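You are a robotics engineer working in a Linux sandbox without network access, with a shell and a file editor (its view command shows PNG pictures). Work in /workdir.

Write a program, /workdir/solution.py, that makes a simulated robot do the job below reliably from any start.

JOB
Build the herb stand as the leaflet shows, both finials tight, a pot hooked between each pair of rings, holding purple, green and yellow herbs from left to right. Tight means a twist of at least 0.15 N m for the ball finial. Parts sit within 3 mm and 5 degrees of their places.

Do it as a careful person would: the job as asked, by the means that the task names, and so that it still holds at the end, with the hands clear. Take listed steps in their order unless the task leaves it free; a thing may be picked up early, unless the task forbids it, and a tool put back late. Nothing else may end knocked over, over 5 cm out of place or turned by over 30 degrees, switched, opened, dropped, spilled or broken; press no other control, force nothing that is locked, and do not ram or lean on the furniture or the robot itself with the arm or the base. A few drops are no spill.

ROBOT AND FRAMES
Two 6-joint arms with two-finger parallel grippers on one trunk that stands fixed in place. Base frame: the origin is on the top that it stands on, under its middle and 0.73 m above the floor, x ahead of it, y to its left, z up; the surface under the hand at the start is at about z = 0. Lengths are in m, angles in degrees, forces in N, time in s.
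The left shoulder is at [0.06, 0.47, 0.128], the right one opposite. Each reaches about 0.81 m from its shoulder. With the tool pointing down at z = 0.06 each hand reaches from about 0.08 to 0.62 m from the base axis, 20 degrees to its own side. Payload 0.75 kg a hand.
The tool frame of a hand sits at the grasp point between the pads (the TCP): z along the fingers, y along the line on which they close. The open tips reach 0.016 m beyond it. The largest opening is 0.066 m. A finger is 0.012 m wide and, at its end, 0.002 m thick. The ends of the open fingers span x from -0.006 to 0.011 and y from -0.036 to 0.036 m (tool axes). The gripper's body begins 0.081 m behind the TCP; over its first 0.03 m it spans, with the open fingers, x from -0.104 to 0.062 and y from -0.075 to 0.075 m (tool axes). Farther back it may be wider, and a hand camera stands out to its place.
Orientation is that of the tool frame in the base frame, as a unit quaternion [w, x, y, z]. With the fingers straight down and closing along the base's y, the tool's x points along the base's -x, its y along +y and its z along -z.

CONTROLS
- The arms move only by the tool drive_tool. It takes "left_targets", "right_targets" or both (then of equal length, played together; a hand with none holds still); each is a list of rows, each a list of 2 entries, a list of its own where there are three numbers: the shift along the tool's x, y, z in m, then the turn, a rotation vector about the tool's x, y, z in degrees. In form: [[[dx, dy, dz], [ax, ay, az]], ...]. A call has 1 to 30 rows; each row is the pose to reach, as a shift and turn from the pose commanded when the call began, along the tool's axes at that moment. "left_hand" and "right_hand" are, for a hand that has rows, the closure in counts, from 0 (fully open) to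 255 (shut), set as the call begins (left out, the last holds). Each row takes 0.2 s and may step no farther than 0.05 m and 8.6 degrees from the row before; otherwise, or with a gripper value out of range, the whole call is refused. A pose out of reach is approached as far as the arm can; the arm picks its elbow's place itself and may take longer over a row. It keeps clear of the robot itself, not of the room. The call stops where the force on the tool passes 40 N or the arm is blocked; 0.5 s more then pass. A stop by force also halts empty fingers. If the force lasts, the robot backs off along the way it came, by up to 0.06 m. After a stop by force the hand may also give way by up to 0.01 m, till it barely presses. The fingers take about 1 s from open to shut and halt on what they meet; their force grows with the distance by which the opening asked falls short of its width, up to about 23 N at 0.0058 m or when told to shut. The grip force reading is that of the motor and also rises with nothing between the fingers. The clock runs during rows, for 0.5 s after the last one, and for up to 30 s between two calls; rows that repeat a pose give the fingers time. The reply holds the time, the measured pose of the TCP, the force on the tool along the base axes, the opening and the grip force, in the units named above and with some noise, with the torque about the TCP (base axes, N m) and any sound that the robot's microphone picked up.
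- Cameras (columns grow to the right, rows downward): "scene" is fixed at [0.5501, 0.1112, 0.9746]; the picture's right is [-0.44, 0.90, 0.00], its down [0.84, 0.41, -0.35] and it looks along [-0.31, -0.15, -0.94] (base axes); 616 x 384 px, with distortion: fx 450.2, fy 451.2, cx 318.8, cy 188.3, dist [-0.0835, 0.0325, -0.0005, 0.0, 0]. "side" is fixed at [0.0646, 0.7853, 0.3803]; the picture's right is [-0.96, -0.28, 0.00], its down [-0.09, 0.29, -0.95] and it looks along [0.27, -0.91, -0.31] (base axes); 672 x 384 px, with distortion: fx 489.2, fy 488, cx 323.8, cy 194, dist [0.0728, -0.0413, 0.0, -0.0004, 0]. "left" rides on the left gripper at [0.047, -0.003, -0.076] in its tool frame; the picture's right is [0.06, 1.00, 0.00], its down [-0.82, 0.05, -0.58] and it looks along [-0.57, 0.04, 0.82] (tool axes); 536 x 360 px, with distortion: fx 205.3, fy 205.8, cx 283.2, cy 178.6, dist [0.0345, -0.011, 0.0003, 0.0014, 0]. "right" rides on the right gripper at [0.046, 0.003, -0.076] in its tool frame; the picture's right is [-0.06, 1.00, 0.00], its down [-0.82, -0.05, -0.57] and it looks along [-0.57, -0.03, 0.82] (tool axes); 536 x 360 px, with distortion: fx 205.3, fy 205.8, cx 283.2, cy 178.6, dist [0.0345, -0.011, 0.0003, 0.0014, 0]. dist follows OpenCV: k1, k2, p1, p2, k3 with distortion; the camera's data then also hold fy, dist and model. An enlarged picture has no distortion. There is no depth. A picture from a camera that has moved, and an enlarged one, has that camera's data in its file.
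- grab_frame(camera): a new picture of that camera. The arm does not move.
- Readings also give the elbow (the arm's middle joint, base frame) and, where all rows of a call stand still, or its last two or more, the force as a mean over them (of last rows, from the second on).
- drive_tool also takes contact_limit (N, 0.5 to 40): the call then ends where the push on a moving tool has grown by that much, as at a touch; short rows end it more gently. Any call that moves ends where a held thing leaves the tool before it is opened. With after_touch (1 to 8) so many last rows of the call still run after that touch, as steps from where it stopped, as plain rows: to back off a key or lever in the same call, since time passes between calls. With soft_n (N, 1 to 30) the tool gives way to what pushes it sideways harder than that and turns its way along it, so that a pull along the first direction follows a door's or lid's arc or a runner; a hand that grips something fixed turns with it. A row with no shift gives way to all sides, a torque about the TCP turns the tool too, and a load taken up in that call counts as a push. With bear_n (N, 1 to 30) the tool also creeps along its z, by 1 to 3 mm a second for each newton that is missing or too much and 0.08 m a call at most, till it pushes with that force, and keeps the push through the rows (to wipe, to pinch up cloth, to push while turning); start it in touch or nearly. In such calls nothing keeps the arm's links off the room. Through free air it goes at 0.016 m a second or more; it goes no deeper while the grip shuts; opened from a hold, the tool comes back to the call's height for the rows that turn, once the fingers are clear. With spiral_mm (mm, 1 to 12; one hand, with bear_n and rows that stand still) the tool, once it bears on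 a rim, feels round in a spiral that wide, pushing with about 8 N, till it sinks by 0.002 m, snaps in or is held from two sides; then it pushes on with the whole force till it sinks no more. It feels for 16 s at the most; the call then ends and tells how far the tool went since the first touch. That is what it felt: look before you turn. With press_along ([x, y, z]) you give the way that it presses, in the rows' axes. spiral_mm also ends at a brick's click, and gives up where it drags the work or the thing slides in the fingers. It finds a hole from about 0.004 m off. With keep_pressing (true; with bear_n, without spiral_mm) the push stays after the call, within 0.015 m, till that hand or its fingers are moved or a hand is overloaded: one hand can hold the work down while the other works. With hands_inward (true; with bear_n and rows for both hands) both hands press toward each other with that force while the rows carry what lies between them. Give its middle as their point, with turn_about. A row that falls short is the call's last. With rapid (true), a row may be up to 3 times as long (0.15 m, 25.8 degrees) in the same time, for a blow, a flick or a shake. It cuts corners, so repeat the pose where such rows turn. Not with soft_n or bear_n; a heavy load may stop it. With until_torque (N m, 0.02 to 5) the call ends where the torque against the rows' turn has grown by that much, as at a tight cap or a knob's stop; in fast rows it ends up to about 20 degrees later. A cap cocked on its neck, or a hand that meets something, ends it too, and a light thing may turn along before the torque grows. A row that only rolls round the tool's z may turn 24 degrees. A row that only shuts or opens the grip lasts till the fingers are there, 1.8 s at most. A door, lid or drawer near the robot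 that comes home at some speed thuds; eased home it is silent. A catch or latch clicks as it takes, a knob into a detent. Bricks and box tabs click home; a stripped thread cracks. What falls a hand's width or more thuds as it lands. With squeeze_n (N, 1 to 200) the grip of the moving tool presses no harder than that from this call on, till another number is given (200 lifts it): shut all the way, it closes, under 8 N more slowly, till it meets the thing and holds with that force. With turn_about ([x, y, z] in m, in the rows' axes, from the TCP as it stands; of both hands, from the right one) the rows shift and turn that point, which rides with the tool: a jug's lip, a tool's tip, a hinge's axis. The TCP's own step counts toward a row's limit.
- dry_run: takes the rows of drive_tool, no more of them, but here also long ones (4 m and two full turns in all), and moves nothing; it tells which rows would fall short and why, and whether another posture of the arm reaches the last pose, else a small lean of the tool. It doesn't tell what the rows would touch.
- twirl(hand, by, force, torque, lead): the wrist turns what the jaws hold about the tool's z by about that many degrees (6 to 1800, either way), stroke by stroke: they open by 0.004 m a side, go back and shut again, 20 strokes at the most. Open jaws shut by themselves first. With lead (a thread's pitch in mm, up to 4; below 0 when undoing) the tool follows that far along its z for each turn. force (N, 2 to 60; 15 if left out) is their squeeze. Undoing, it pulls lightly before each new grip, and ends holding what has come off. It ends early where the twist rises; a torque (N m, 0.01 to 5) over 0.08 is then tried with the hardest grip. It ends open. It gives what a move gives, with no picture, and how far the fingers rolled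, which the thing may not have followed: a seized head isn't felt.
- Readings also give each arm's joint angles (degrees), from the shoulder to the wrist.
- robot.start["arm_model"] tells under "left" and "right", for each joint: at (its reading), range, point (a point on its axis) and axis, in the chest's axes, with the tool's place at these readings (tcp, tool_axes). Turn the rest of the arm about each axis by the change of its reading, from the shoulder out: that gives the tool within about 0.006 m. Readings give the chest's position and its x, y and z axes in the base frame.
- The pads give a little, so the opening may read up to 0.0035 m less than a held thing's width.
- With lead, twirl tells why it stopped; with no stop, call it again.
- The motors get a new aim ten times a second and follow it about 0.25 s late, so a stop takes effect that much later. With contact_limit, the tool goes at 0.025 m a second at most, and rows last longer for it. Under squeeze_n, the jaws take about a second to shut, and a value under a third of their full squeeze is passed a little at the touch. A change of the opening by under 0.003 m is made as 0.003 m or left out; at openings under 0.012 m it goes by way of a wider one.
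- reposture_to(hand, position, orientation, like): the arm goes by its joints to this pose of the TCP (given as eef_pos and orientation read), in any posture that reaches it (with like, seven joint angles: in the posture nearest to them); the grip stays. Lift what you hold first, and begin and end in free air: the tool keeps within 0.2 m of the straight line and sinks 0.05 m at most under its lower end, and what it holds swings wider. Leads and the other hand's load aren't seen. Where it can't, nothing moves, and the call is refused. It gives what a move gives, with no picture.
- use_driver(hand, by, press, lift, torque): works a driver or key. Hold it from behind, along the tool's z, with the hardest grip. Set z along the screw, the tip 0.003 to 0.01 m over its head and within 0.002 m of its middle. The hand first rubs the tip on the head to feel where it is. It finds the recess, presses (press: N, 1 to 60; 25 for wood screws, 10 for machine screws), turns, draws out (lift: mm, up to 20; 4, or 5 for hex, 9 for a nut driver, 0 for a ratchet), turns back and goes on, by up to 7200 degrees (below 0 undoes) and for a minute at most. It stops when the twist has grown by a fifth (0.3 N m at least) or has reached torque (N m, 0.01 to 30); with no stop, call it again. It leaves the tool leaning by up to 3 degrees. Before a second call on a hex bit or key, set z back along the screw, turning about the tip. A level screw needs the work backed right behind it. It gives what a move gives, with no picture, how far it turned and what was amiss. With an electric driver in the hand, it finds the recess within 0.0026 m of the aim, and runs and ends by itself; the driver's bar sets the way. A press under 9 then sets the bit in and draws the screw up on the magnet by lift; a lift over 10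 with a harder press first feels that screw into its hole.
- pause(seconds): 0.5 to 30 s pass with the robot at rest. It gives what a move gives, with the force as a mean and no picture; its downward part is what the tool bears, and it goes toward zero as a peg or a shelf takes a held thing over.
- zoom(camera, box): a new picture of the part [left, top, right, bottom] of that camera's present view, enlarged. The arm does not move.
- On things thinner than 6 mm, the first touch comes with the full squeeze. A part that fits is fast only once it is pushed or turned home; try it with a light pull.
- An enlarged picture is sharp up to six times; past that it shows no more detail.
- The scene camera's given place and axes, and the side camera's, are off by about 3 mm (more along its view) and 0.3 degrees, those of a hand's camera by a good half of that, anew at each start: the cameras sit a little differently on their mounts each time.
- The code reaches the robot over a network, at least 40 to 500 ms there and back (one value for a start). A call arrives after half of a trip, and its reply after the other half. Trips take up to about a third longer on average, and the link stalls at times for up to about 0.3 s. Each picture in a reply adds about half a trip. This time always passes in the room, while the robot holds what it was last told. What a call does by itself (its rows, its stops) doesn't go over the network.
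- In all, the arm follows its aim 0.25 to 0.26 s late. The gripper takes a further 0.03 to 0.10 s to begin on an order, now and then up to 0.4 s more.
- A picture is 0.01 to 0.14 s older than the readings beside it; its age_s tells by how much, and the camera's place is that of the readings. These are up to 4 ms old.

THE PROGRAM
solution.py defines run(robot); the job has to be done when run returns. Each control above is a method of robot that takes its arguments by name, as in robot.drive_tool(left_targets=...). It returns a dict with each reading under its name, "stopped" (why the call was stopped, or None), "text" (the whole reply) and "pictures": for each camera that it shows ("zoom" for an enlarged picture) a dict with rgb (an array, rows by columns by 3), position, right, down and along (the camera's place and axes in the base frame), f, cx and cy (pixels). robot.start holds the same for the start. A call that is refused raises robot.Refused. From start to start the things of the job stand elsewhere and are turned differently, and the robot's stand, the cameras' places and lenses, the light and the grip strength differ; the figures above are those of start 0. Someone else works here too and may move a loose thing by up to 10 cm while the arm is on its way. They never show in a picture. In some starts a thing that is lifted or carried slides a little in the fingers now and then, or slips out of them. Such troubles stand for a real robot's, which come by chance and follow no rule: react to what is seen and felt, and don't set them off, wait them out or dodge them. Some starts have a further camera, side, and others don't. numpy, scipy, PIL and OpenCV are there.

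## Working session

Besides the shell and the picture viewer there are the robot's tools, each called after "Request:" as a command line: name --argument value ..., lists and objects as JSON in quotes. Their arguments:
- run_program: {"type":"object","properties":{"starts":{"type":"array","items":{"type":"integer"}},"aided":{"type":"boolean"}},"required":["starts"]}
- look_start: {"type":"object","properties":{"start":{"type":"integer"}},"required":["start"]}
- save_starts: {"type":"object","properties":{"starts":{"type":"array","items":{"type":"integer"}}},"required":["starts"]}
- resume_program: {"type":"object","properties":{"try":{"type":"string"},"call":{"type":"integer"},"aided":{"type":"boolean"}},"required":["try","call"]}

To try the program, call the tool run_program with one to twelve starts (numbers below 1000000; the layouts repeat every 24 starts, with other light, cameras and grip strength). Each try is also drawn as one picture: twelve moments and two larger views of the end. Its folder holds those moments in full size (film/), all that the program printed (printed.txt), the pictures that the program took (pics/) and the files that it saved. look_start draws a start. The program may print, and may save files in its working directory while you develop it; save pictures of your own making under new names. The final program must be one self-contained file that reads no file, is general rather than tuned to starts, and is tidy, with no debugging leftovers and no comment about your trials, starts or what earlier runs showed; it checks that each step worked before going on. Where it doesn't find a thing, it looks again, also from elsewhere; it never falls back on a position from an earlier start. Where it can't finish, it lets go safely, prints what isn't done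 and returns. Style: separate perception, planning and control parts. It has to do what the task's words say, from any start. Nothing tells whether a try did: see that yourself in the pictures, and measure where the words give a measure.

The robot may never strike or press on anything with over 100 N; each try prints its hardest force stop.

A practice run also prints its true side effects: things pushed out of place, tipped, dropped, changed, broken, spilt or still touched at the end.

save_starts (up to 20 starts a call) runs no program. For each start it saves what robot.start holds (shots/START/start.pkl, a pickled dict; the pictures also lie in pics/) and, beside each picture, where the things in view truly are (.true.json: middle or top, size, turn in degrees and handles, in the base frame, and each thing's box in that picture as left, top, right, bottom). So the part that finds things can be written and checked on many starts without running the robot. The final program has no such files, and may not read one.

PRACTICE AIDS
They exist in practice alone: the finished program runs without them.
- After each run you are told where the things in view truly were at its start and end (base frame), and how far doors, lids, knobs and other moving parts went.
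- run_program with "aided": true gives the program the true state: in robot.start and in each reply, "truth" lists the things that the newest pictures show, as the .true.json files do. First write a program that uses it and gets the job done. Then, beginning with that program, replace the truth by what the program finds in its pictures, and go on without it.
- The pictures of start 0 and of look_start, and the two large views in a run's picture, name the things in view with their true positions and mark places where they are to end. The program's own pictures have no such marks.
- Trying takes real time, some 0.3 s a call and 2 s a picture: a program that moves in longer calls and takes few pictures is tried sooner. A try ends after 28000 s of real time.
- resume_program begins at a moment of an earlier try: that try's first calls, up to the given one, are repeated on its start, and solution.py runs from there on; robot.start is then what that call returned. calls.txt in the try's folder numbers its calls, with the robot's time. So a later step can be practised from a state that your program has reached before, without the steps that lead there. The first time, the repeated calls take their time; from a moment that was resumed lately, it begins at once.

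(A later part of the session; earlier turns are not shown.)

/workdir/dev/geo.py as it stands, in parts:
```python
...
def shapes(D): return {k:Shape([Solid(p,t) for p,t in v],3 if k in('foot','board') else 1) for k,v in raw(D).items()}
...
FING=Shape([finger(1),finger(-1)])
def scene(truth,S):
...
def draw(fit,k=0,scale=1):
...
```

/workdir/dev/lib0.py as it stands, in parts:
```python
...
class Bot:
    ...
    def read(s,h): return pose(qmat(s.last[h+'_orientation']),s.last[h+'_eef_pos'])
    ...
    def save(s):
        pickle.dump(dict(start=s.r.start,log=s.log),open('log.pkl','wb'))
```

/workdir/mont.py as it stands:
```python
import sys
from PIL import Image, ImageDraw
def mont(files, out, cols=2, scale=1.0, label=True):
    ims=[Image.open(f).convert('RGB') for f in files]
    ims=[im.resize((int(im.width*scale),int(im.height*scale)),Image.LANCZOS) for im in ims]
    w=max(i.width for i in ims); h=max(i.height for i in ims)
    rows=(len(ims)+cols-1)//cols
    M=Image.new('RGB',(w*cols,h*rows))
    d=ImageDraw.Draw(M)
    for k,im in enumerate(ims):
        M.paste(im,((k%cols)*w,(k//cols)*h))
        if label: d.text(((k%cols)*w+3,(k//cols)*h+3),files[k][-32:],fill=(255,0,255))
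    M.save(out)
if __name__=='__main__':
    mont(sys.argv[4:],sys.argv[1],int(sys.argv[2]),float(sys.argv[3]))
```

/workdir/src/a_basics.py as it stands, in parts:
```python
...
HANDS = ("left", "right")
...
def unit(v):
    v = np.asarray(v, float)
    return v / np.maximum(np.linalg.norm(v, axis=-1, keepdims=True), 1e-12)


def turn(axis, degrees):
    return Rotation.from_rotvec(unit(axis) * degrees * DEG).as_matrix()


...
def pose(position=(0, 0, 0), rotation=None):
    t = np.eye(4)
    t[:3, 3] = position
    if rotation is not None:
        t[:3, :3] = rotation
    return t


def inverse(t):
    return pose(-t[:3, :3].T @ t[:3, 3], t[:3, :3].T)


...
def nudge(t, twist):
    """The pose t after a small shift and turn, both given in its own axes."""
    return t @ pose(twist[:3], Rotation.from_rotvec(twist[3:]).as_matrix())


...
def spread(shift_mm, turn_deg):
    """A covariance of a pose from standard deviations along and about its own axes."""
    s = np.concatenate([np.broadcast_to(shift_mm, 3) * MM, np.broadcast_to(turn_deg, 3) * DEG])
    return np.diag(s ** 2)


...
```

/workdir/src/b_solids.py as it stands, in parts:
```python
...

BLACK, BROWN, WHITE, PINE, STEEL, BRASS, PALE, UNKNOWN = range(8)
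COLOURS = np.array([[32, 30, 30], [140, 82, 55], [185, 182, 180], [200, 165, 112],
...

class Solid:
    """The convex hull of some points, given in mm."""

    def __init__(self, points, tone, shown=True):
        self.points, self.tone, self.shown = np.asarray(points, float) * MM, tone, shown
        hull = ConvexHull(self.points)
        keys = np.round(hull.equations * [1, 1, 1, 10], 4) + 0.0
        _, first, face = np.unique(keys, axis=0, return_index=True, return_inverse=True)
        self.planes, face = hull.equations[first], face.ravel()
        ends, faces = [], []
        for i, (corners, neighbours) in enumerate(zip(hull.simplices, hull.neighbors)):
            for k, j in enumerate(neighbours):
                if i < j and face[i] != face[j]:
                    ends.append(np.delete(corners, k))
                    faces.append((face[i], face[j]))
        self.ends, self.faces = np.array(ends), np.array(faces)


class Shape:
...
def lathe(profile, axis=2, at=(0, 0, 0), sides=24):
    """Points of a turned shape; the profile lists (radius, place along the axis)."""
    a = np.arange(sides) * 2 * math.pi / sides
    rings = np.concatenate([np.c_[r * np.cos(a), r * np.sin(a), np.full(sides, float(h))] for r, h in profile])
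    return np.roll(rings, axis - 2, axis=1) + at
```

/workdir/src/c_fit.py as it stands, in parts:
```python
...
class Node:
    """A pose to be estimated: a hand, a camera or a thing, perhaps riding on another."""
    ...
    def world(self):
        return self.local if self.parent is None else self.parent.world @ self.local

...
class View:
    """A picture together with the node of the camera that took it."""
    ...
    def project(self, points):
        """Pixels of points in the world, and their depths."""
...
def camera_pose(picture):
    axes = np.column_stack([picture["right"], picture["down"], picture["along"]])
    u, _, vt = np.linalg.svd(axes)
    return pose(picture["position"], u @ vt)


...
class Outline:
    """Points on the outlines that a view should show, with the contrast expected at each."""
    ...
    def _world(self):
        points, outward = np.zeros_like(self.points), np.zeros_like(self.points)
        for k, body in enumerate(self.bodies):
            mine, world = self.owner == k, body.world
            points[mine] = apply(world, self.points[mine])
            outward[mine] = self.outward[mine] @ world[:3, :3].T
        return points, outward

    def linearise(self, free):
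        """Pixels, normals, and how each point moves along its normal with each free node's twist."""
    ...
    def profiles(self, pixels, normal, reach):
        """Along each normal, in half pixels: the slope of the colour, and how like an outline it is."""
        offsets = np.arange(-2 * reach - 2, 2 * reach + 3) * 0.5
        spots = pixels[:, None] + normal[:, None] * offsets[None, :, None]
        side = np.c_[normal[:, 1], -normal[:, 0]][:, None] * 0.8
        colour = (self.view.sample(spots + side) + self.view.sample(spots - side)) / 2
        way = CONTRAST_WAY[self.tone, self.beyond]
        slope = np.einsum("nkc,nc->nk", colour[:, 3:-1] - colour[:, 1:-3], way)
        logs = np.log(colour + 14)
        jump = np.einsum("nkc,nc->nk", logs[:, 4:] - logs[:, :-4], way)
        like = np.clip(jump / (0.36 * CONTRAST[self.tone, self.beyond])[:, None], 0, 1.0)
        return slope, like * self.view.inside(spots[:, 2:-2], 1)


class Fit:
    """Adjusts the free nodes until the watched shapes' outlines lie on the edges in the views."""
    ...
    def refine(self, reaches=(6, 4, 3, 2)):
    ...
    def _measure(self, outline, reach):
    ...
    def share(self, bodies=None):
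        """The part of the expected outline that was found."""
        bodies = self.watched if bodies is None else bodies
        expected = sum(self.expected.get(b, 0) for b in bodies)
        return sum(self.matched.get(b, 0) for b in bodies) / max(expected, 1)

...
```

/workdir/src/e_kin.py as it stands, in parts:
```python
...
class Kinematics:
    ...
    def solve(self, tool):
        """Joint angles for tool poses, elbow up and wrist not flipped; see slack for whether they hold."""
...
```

```bash
cd /workdir
python3 - <<'E'
s=open('src/b_solids.py').read()
a=s.index('BLACK, BROWN'); b=s.index('class Solid')
s=s[:a]+'''BLACK, BROWN, WHITE, PINE, STEEL, BRASS, RIM, HOLLOW, PALE, UNKNOWN = range(10)
COLOURS = np.array([[32, 30, 30], [140, 82, 55], [185, 182, 180], [200, 165, 112], [140, 138, 140],
                    [175, 125, 45], [190, 190, 192], [110, 110, 112], [150, 140, 135], [0, 0, 0]], float)
LOG_STEP = np.log(COLOURS[None] + 14) - np.log(COLOURS[:, None] + 14)
CONTRAST, CONTRAST_WAY = np.linalg.norm(LOG_STEP, axis=2), unit(LOG_STEP)
EITHER_WAY = np.zeros(CONTRAST.shape, bool)
for bright, other in itertools.product((STEEL, RIM), (WHITE, STEEL, HOLLOW, PALE)):
    if (bright, other) != (RIM, HOLLOW):
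        for pair in ((bright, other), (other, bright)):
            EITHER_WAY[pair], CONTRAST[pair], CONTRAST_WAY[pair] = True, 0.6, unit([1, 1, 1])
CONTRAST[UNKNOWN] = CONTRAST[:, UNKNOWN] = CONTRAST[[BROWN, WHITE, PINE, BRASS], PALE] = CONTRAST[STEEL, STEEL] = 0
PIXEL_CENTRE = 0.0
EDGE_NOISE = 0.7


'''+s[b:]
open('src/b_solids.py','w').write(s)
s=open('src/c_fit.py').read()
s=s.replace('''        like = np.clip(jump /''','''        either = EITHER_WAY[self.tone, self.beyond]
        slope[either], jump[either] = np.abs(slope[either]), np.abs(jump[either])
        like = np.clip(jump /''')
open('src/c_fit.py','w').write(s)
E
cat > dev/ba2.py <<'E'
exec(open('/workdir/dev/geo.py').read())
from PIL import Image
def tool(rep,h):
    q=rep[h+'_orientation']; return pose(rep[h+'_eef_pos'],Rotation.from_quat([*q[1:],q[0]]).as_matrix())
S=shapes(json.load(open('dev/dims.json'))); est=pickle.load(open('dev/est.pkl','rb'))
D=dict(p0=21.5,p1=27,pr=28,pz=60,pin=25,hw=10,s0=28,s1=31,sb=6,t1=47,tc=3,lz=68,lx=50,lb=61,
  f0=10.5,f1=8.5,b1=12.5,b2=14,b3=12.8,b4=8,c0=14.5,c1=19,cz=48,g0=18,g1=20,g2=19,g3=11)
def raw2(D):
    g=type('G',(),D); R={}
    ext=lambda pts:np.array([(x,s*g.hw,z) for x,z in pts for s in(1,-1)])
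    R['pot']=[(lathe([(g.p0,0),(g.p1,g.pz-2.5)]),STEEL),(lathe([(g.pr,g.pz-2.5),(g.pr,g.pz)],sides=32),RIM),(lathe([(g.pin,g.pz-1),(g.pin,g.pz+.05)],sides=32),HOLLOW),
      (ext([(g.s0,g.sb),(g.s1,g.sb),(g.s1,79),(g.s0,82-g.tc)]),STEEL),(ext([(g.s0,82-g.tc),(g.s0+g.tc,82),(g.t1-g.tc,82),(g.t1,82-g.tc),(37,78.5)]),STEEL),
      (ext([(g.t1,82-g.tc),(g.t1-3,79),(g.t1-3,g.lz),(g.t1,g.lz)]),STEEL),(ext([(g.t1-3,g.lz),(g.t1,g.lz),(g.lx,g.lb+1),(g.lx-2,g.lb)]),STEEL)]
    R['fin']=[(lathe([(g.f0,0),(g.f1,13)]),BLACK),(lathe([(8,12),(g.b1,17),(g.b2,23),(g.b3,29.5),(g.b4,35),(1,37)]),BLACK)]
    R['herb']=[(lathe([(g.c0,0),(g.c1,g.cz)]),BLACK),(lathe([(g.g0,50),(g.g1,65),(g.g2,83),(g.g3,97),(2,102)],sides=12),BLACK)]
    return R
def initial(t):
    c=np.array(t['centre']); yaw=t['yaw']
    if 'pot' in t['name']:
        R=turn(Z,yaw+90); return 'pot',[pose(c*[1,1,0]-R@[.011,0,0]+[0,0,.008],R)],spread([1,1,.01],[.01,.01,2])
    k,h=('fin',.0185) if 'finial' in t['name'] else ('herb',.0515)
    if not t['tilt']: return k,[pose(c-[0,0,h]*np.ones(3))],spread([1,1,.01],.01)
    out=[]
    for a in range(0,360,15):
        R=turn(Z,a)@turn(Y,t['tilt']); out.append(pose(c-R@[0,0,h],R))
    return k,out,spread([.3,1,1],[5,1,.01])
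names=list(D); W={}
for r in ['006_start24','006_start5','006_start2','005_start24']:
    d=pickle.load(open(f'runs/{r}/log.pkl','rb')); B=[b for b in scene(d['start']['truth'],S) if b.name!='x']; vs=[]
    for e in d['log']:
        if e['kind']!='pic': continue
        if e['cam'] in HANDS:
            hand=Node(est[r,e['n']]); cam=Node(inverse(tool(e['rep'],e['cam']))@camera_pose(e['pic']),parent=hand); vs.append((View(e['pic'],cam),[Node(np.eye(4),parent=hand,shape=FING)]))
        else:
            n0=[x['n'] for x in d['log'] if x['kind']=='pic' and x['cam']==e['cam']][0]; vs.append((View(e['pic'],Node(est[r,n0])),[]))
    things=[]
    for t in d['start']['truth']:
        if any(w in t['name'] for w in('pot','bunch','finial')):
            k,P,cov=initial(t); n=Node(P[0],cov,name=k); n.cands=P; n.t=t; things.append(n)
    W[r]=(B,vs,things)
for it in range(5):
    R0=raw2(D); SS={k:Shape([Solid(p,t) for p,t in v]) for k,v in R0.items()}
    dR={}
    for n in names:
        D1=dict(D); D1[n]+=1; R1=raw2(D1); dR[n]={k:np.concatenate([np.array(a[0])-np.array(b[0]) for a,b in zip(R1[k],R0[k])]) for k in R0}
    H=np.zeros((len(names),)*2); g=np.zeros(len(names)); ims=[]
    for r,(B,vs,things) in W.items():
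        for n in things: n.shape=SS[n.name]
        for n in things:
            if len(n.cands)>1:
                sc=[]
                for P in n.cands:
                    n.local=P.copy(); sc.append(Fit([vs[0][0]]+[v for v,x in vs if not x][1:],B+things,[n],[n]).refine((3,)).share())
                n.local=n.cands[int(np.argmax(sc))]; n.cands=[0]; print('lying',n.t['yaw'],np.argmax(sc)*15)
            A=np.zeros((6+len(names),)*2); bb=np.zeros(len(A))
            for v,x in vs:
                o=Outline(v,B+things+x,[n],3.)
                if len(o.points)<15: continue
                px,nrm,J=o.linearise([n]); _,miss,trust=Fit([v],B,[n])._measure(o,5 if it<2 else 3); w0,_=o._world()
                ed=o.source[:,0].astype(int); t=o.source[:,1][:,None]
                off=np.cumsum([0]+[len(s.points) for s in n.shape.solids]); ends=np.concatenate([s.ends+a for s,a in zip(n.shape.solids,off)])[ed]
                Jd=np.zeros((len(px),len(names)))
                for j,m in enumerate(names):
                    dv=dR[m][n.name]; dp=(dv[ends[:,0]]*(1-t)+dv[ends[:,1]]*t)@n.world[:3,:3].T*1e-5
                    Jd[:,j]=np.sum((v.project(w0+dp)[0]-px)*nrm,1)*100
                J=np.c_[J,Jd]; w=trust*np.clip(1-(miss/(5 if it<2 else 3))**2,0,1)**2
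                A+=J.T@(J*w[:,None]); bb+=J.T@(w*miss)
            A[:6,:6]+=np.linalg.inv(n.cov); Ai=np.linalg.inv(A[:6,:6]); H+=A[6:,6:]-A[6:,:6]@Ai@A[:6,6:]; g+=bb[6:]-A[6:,:6]@Ai@bb[:6]
            n.lin=(Ai,bb[:6],A[:6,6:])
    st=np.linalg.solve(H+np.eye(len(names))*5,g)
    for r,(B,vs,things) in W.items():
        for n in things: n.local=nudge(n.local,n.lin[0]@(n.lin[1]-n.lin[2]@st))
    for n,s in zip(names,st): D[n]=round(float(D[n]+s),2)
print(D)
B,vs,things=W['005_start24']
for k,i in enumerate([7,9,12,19,21,22]):
    Image.fromarray(draw(Fit([vs[i][0]],B+things,things,things).refine((2,)))).save(f'v/f{k:02d}.png')
B,vs,things=W['006_start5']
hv=[x for x in vs if x[1]]
for k,i in enumerate([18,19,20]):
    Image.fromarray(draw(Fit([hv[i][0]],B+things+hv[i][1],things,things).refine((2,)))).save(f'v/f{k+6:02d}.png')
E
python3 dev/ba2.py;  python3 mont.py v/m.png 3 1 v/f0[0-8].png
```

```text
lying 81.0 180
lying 5.0 105
lying 81.0 195
{'p0': 20.4, 'p1': 28.28, 'pr': 27.38, 'pz': 59.64, 'pin': 24.53, 'hw': 9.82, 's0': 28.12, 's1': 30.82, 'sb': 2.2, 't1': 46.99, 'tc': 2.77, 'lz': 67.13, 'lx': 49.19, 'lb': 62.29, 'f0': 11.02, 'f1': 9.04, 'b1': 12.96, 'b2': 13.77, 'b3': 13.39, 'b4': 9.17, 'c0': 16.28, 'c1': 22.16, 'cz': 46.96, 'g0': 20.41, 'g1': 20.9, 'g2': 21.57, 'g3': 11.42}
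```

View /workdir/v/m.png

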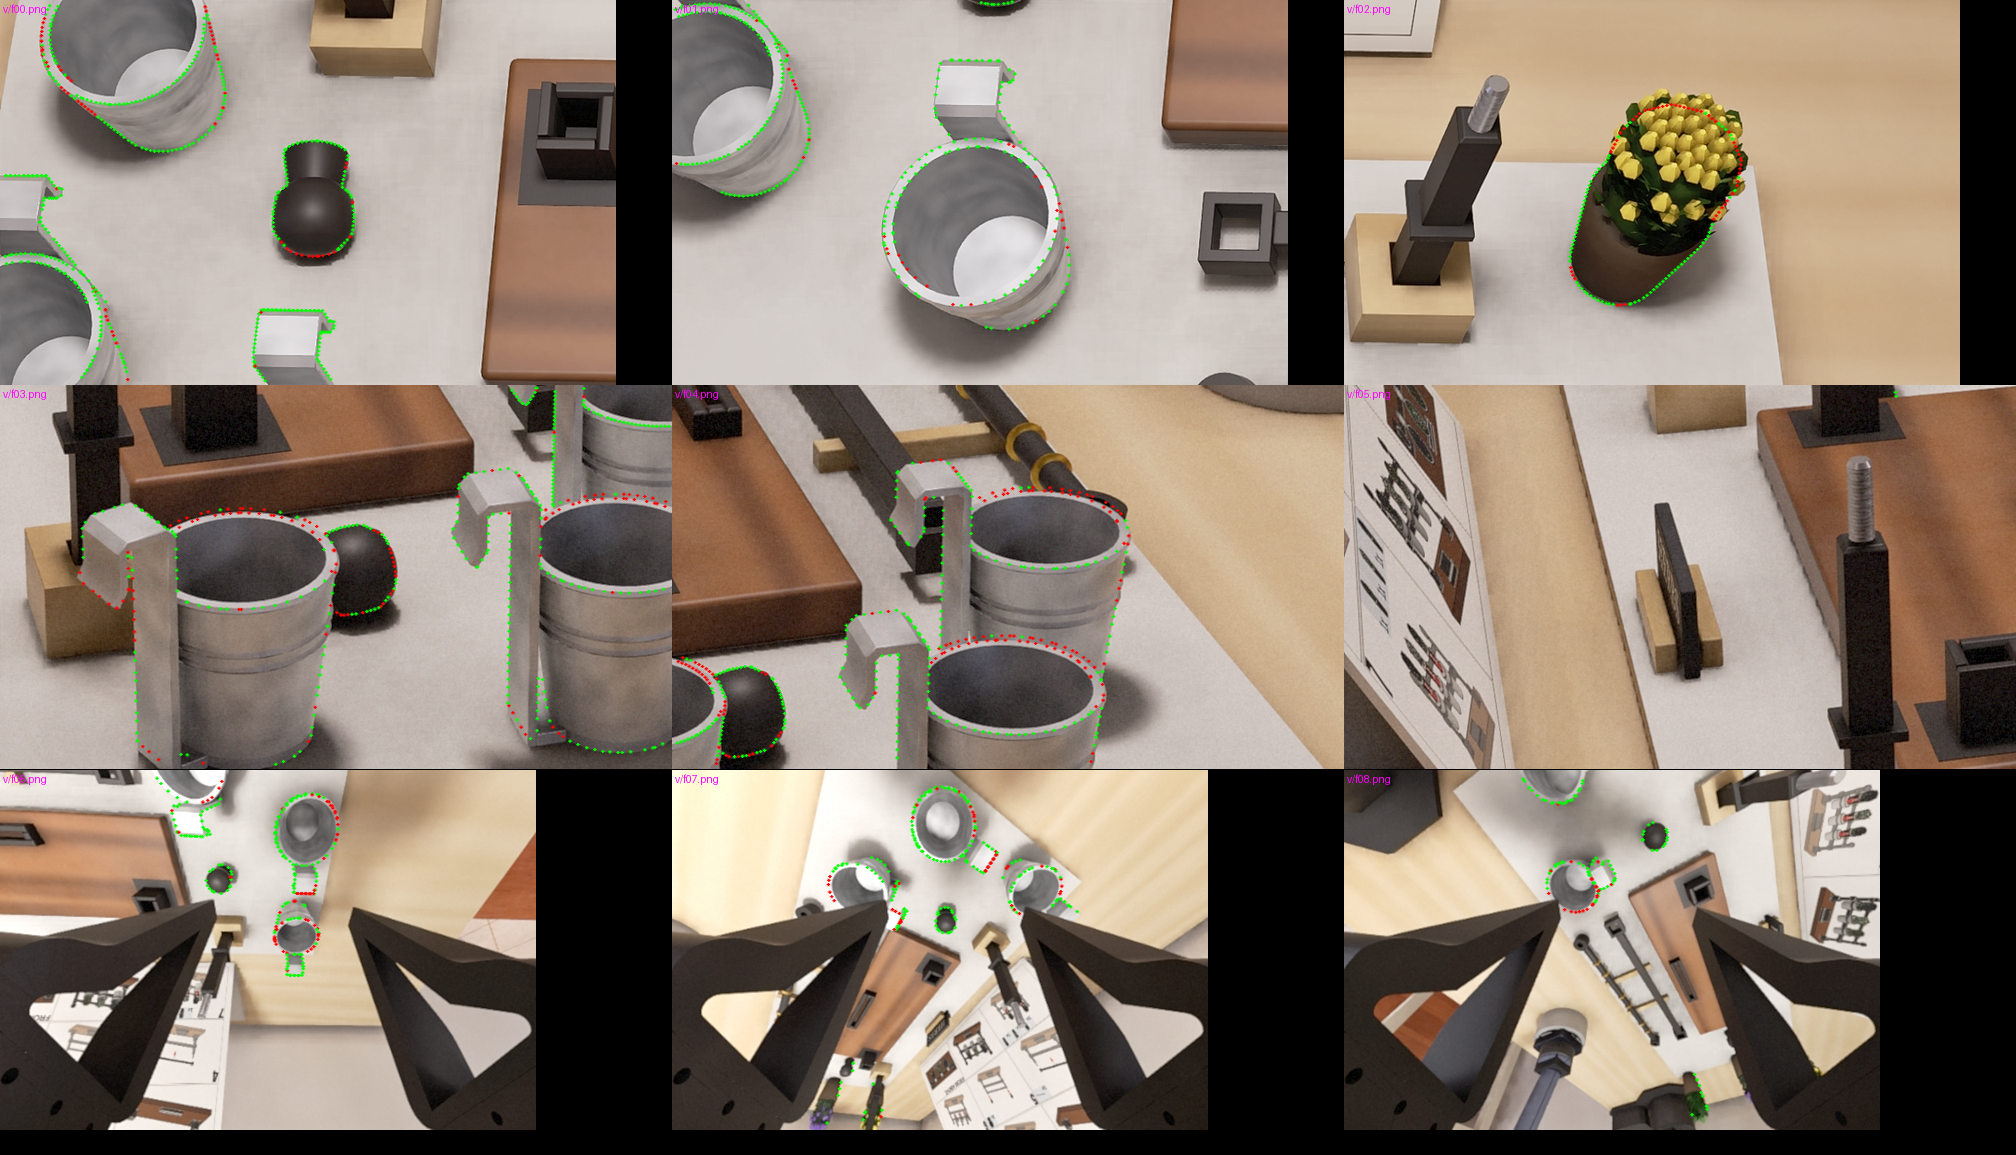

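```bash
cd /workdir; ls; ls src dev runs; wc -l src/* dev/*.py
```

```text
dev
mont.py
pics
runs
shots
solution.py
src
start0
v
dev:
ba.py
ba2.py
dims.json
est.pkl
fing.py
geo.py
kin1.py
lib0.py
t1.py
t2.py

runs:
002_start0
004_start24
005_start24
006_start2
006_start24
006_start5
007_start24
008_start5

src:
a_basics.py
b_solids.py
c_fit.py
e_kin.py
   98 src/a_basics.py
   66 src/b_solids.py
  291 src/c_fit.py
   66 src/e_kin.py
   68 dev/ba.py
   81 dev/ba2.py
   57 dev/fing.py
   49 dev/geo.py
   35 dev/kin1.py
   45 dev/lib0.py
   18 dev/t1.py
   27 dev/t2.py
  901 total
```

```bash
cd /workdir; cat src/a_basics.py src/b_solids.py
```

```text
"""Builds the herb stand of the leaflet with two arms.

Parts of this file, in order: rigid-body helpers, the shapes of the things, perception,
planning, control, and the steps of the job.
"""
import itertools
import math

import cv2
import numpy as np
from scipy.spatial import ConvexHull
from scipy.spatial.transform import Rotation

# ======================================================================================
# Rigid-body helpers
# ======================================================================================

MM = 0.001
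DEG = math.pi / 180
X, Y, Z = np.eye(3)
HANDS = ("left", "right")
SIDE = {"left": 1.0, "right": -1.0}
OTHER = {"left": "right", "right": "left"}
DOWN = np.diag([-1.0, 1.0, -1.0])


def unit(v):
    v = np.asarray(v, float)
    return v / np.maximum(np.linalg.norm(v, axis=-1, keepdims=True), 1e-12)


def turn(axis, degrees):
    return Rotation.from_rotvec(unit(axis) * degrees * DEG).as_matrix()


def rotvec(rotation):
    return Rotation.from_matrix(rotation).as_rotvec()


def pose(position=(0, 0, 0), rotation=None):
    t = np.eye(4)
    t[:3, 3] = position
    if rotation is not None:
        t[:3, :3] = rotation
    return t


def inverse(t):
    return pose(-t[:3, :3].T @ t[:3, 3], t[:3, :3].T)


def apply(t, points):
    return np.asarray(points, float) @ t[:3, :3].T + t[:3, 3]


def shifted(t, shift):
    return pose(t[:3, 3] + shift, t[:3, :3])


def nudge(t, twist):
    """The pose t after a small shift and turn, both given in its own axes."""
    return t @ pose(twist[:3], Rotation.from_rotvec(twist[3:]).as_matrix())


def twist_to(a, b):
    """The twist for which nudge(a, twist) is b."""
    d = inverse(a) @ b
    return np.concatenate([d[:3, 3], rotvec(d[:3, :3])])


def apart(a, b):
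    """Distance in m and angle in degrees between two poses."""
    d = twist_to(a, b)
    return float(np.linalg.norm(d[:3])), float(np.linalg.norm(d[3:]) / DEG)


def angle_between(a, b):
    return math.acos(float(np.clip(unit(a) @ unit(b), -1, 1))) / DEG


def heading(v):
    return math.atan2(v[1], v[0]) / DEG


def wrap(degrees, period=360.0):
    return (degrees + period / 2) % period - period / 2


def spread(shift_mm, turn_deg):
    """A covariance of a pose from standard deviations along and about its own axes."""
    s = np.concatenate([np.broadcast_to(shift_mm, 3) * MM, np.broadcast_to(turn_deg, 3) * DEG])
    return np.diag(s ** 2)


def pointing_down(yaw=0.0, lean=0.0):
    """Tool axes for fingers that point down, leant toward the camera's side, then yawed."""
    return turn(Z, yaw) @ turn(Y, lean) @ DOWN

# ======================================================================================
# Shapes of the things, as unions of convex solids
# ======================================================================================

BLACK, BROWN, WHITE, PINE, STEEL, BRASS, RIM, HOLLOW, PALE, UNKNOWN = range(10)
COLOURS = np.array([[32, 30, 30], [140, 82, 55], [185, 182, 180], [200, 165, 112], [140, 138, 140],
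                    [175, 125, 45], [190, 190, 192], [110, 110, 112], [150, 140, 135], [0, 0, 0]], float)
LOG_STEP = np.log(COLOURS[None] + 14) - np.log(COLOURS[:, None] + 14)
CONTRAST, CONTRAST_WAY = np.linalg.norm(LOG_STEP, axis=2), unit(LOG_STEP)
EITHER_WAY = np.zeros(CONTRAST.shape, bool)
for bright, other in itertools.product((STEEL, RIM), (WHITE, STEEL, HOLLOW, PALE)):
    if (bright, other) != (RIM, HOLLOW):
        for pair in ((bright, other), (other, bright)):
            EITHER_WAY[pair], CONTRAST[pair], CONTRAST_WAY[pair] = True, 0.6, unit([1, 1, 1])
CONTRAST[UNKNOWN] = CONTRAST[:, UNKNOWN] = CONTRAST[[BROWN, WHITE, PINE, BRASS], PALE] = CONTRAST[STEEL, STEEL] = 0
PIXEL_CENTRE = 0.0
EDGE_NOISE = 0.7


class Solid:
    """The convex hull of some points, given in mm."""

    def __init__(self, points, tone, shown=True):
        self.points, self.tone, self.shown = np.asarray(points, float) * MM, tone, shown
        hull = ConvexHull(self.points)
        keys = np.round(hull.equations * [1, 1, 1, 10], 4) + 0.0
        _, first, face = np.unique(keys, axis=0, return_index=True, return_inverse=True)
        self.planes, face = hull.equations[first], face.ravel()
        ends, faces = [], []
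        for i, (corners, neighbours) in enumerate(zip(hull.simplices, hull.neighbors)):
            for k, j in enumerate(neighbours):
                if i < j and face[i] != face[j]:
                    ends.append(np.delete(corners, k))
                    faces.append((face[i], face[j]))
        self.ends, self.faces = np.array(ends), np.array(faces)


class Shape:
    def __init__(self, solids, richness=1):
        self.solids, self.richness = solids, richness
        self.centres = np.array([s.points.mean(0) for s in solids])
        self.radii = np.array([np.linalg.norm(s.points - c, axis=1).max() for s, c in zip(solids, self.centres)])
        self.tones = np.array([s.tone for s in solids])
        self.planes = np.concatenate([s.planes for s in solids])
        first = np.cumsum([0] + [len(s.planes) for s in solids])
        self.edge_faces = np.concatenate([s.faces + n for s, n in zip(solids, first)])
        self.edge_ends = np.concatenate([s.points[s.ends] for s in solids])
        self.edge_solid = np.concatenate([np.full(len(s.ends), k) for k, s in enumerate(solids)])
        self.edge_shown = np.array([s.shown for s in solids])[self.edge_solid]


def box(x, y, half_x, half_y, bottom, top, bevel=0.0):
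    """Corner points of a box, with its edges bevelled if so wished."""
    middle, half = np.array([x, y, (bottom + top) / 2]), np.array([half_x, half_y, (top - bottom) / 2])
    signs = np.array(list(itertools.product((-1, 1), repeat=3)))
    if not bevel:
        return middle + signs * half
    return np.concatenate([middle + signs * (half - bevel * (1 - axis)) for axis in np.eye(3)])


def lathe(profile, axis=2, at=(0, 0, 0), sides=24):
    """Points of a turned shape; the profile lists (radius, place along the axis)."""
    a = np.arange(sides) * 2 * math.pi / sides
    rings = np.concatenate([np.c_[r * np.cos(a), r * np.sin(a), np.full(sides, float(h))] for r, h in profile])
    return np.roll(rings, axis - 2, axis=1) + at
```

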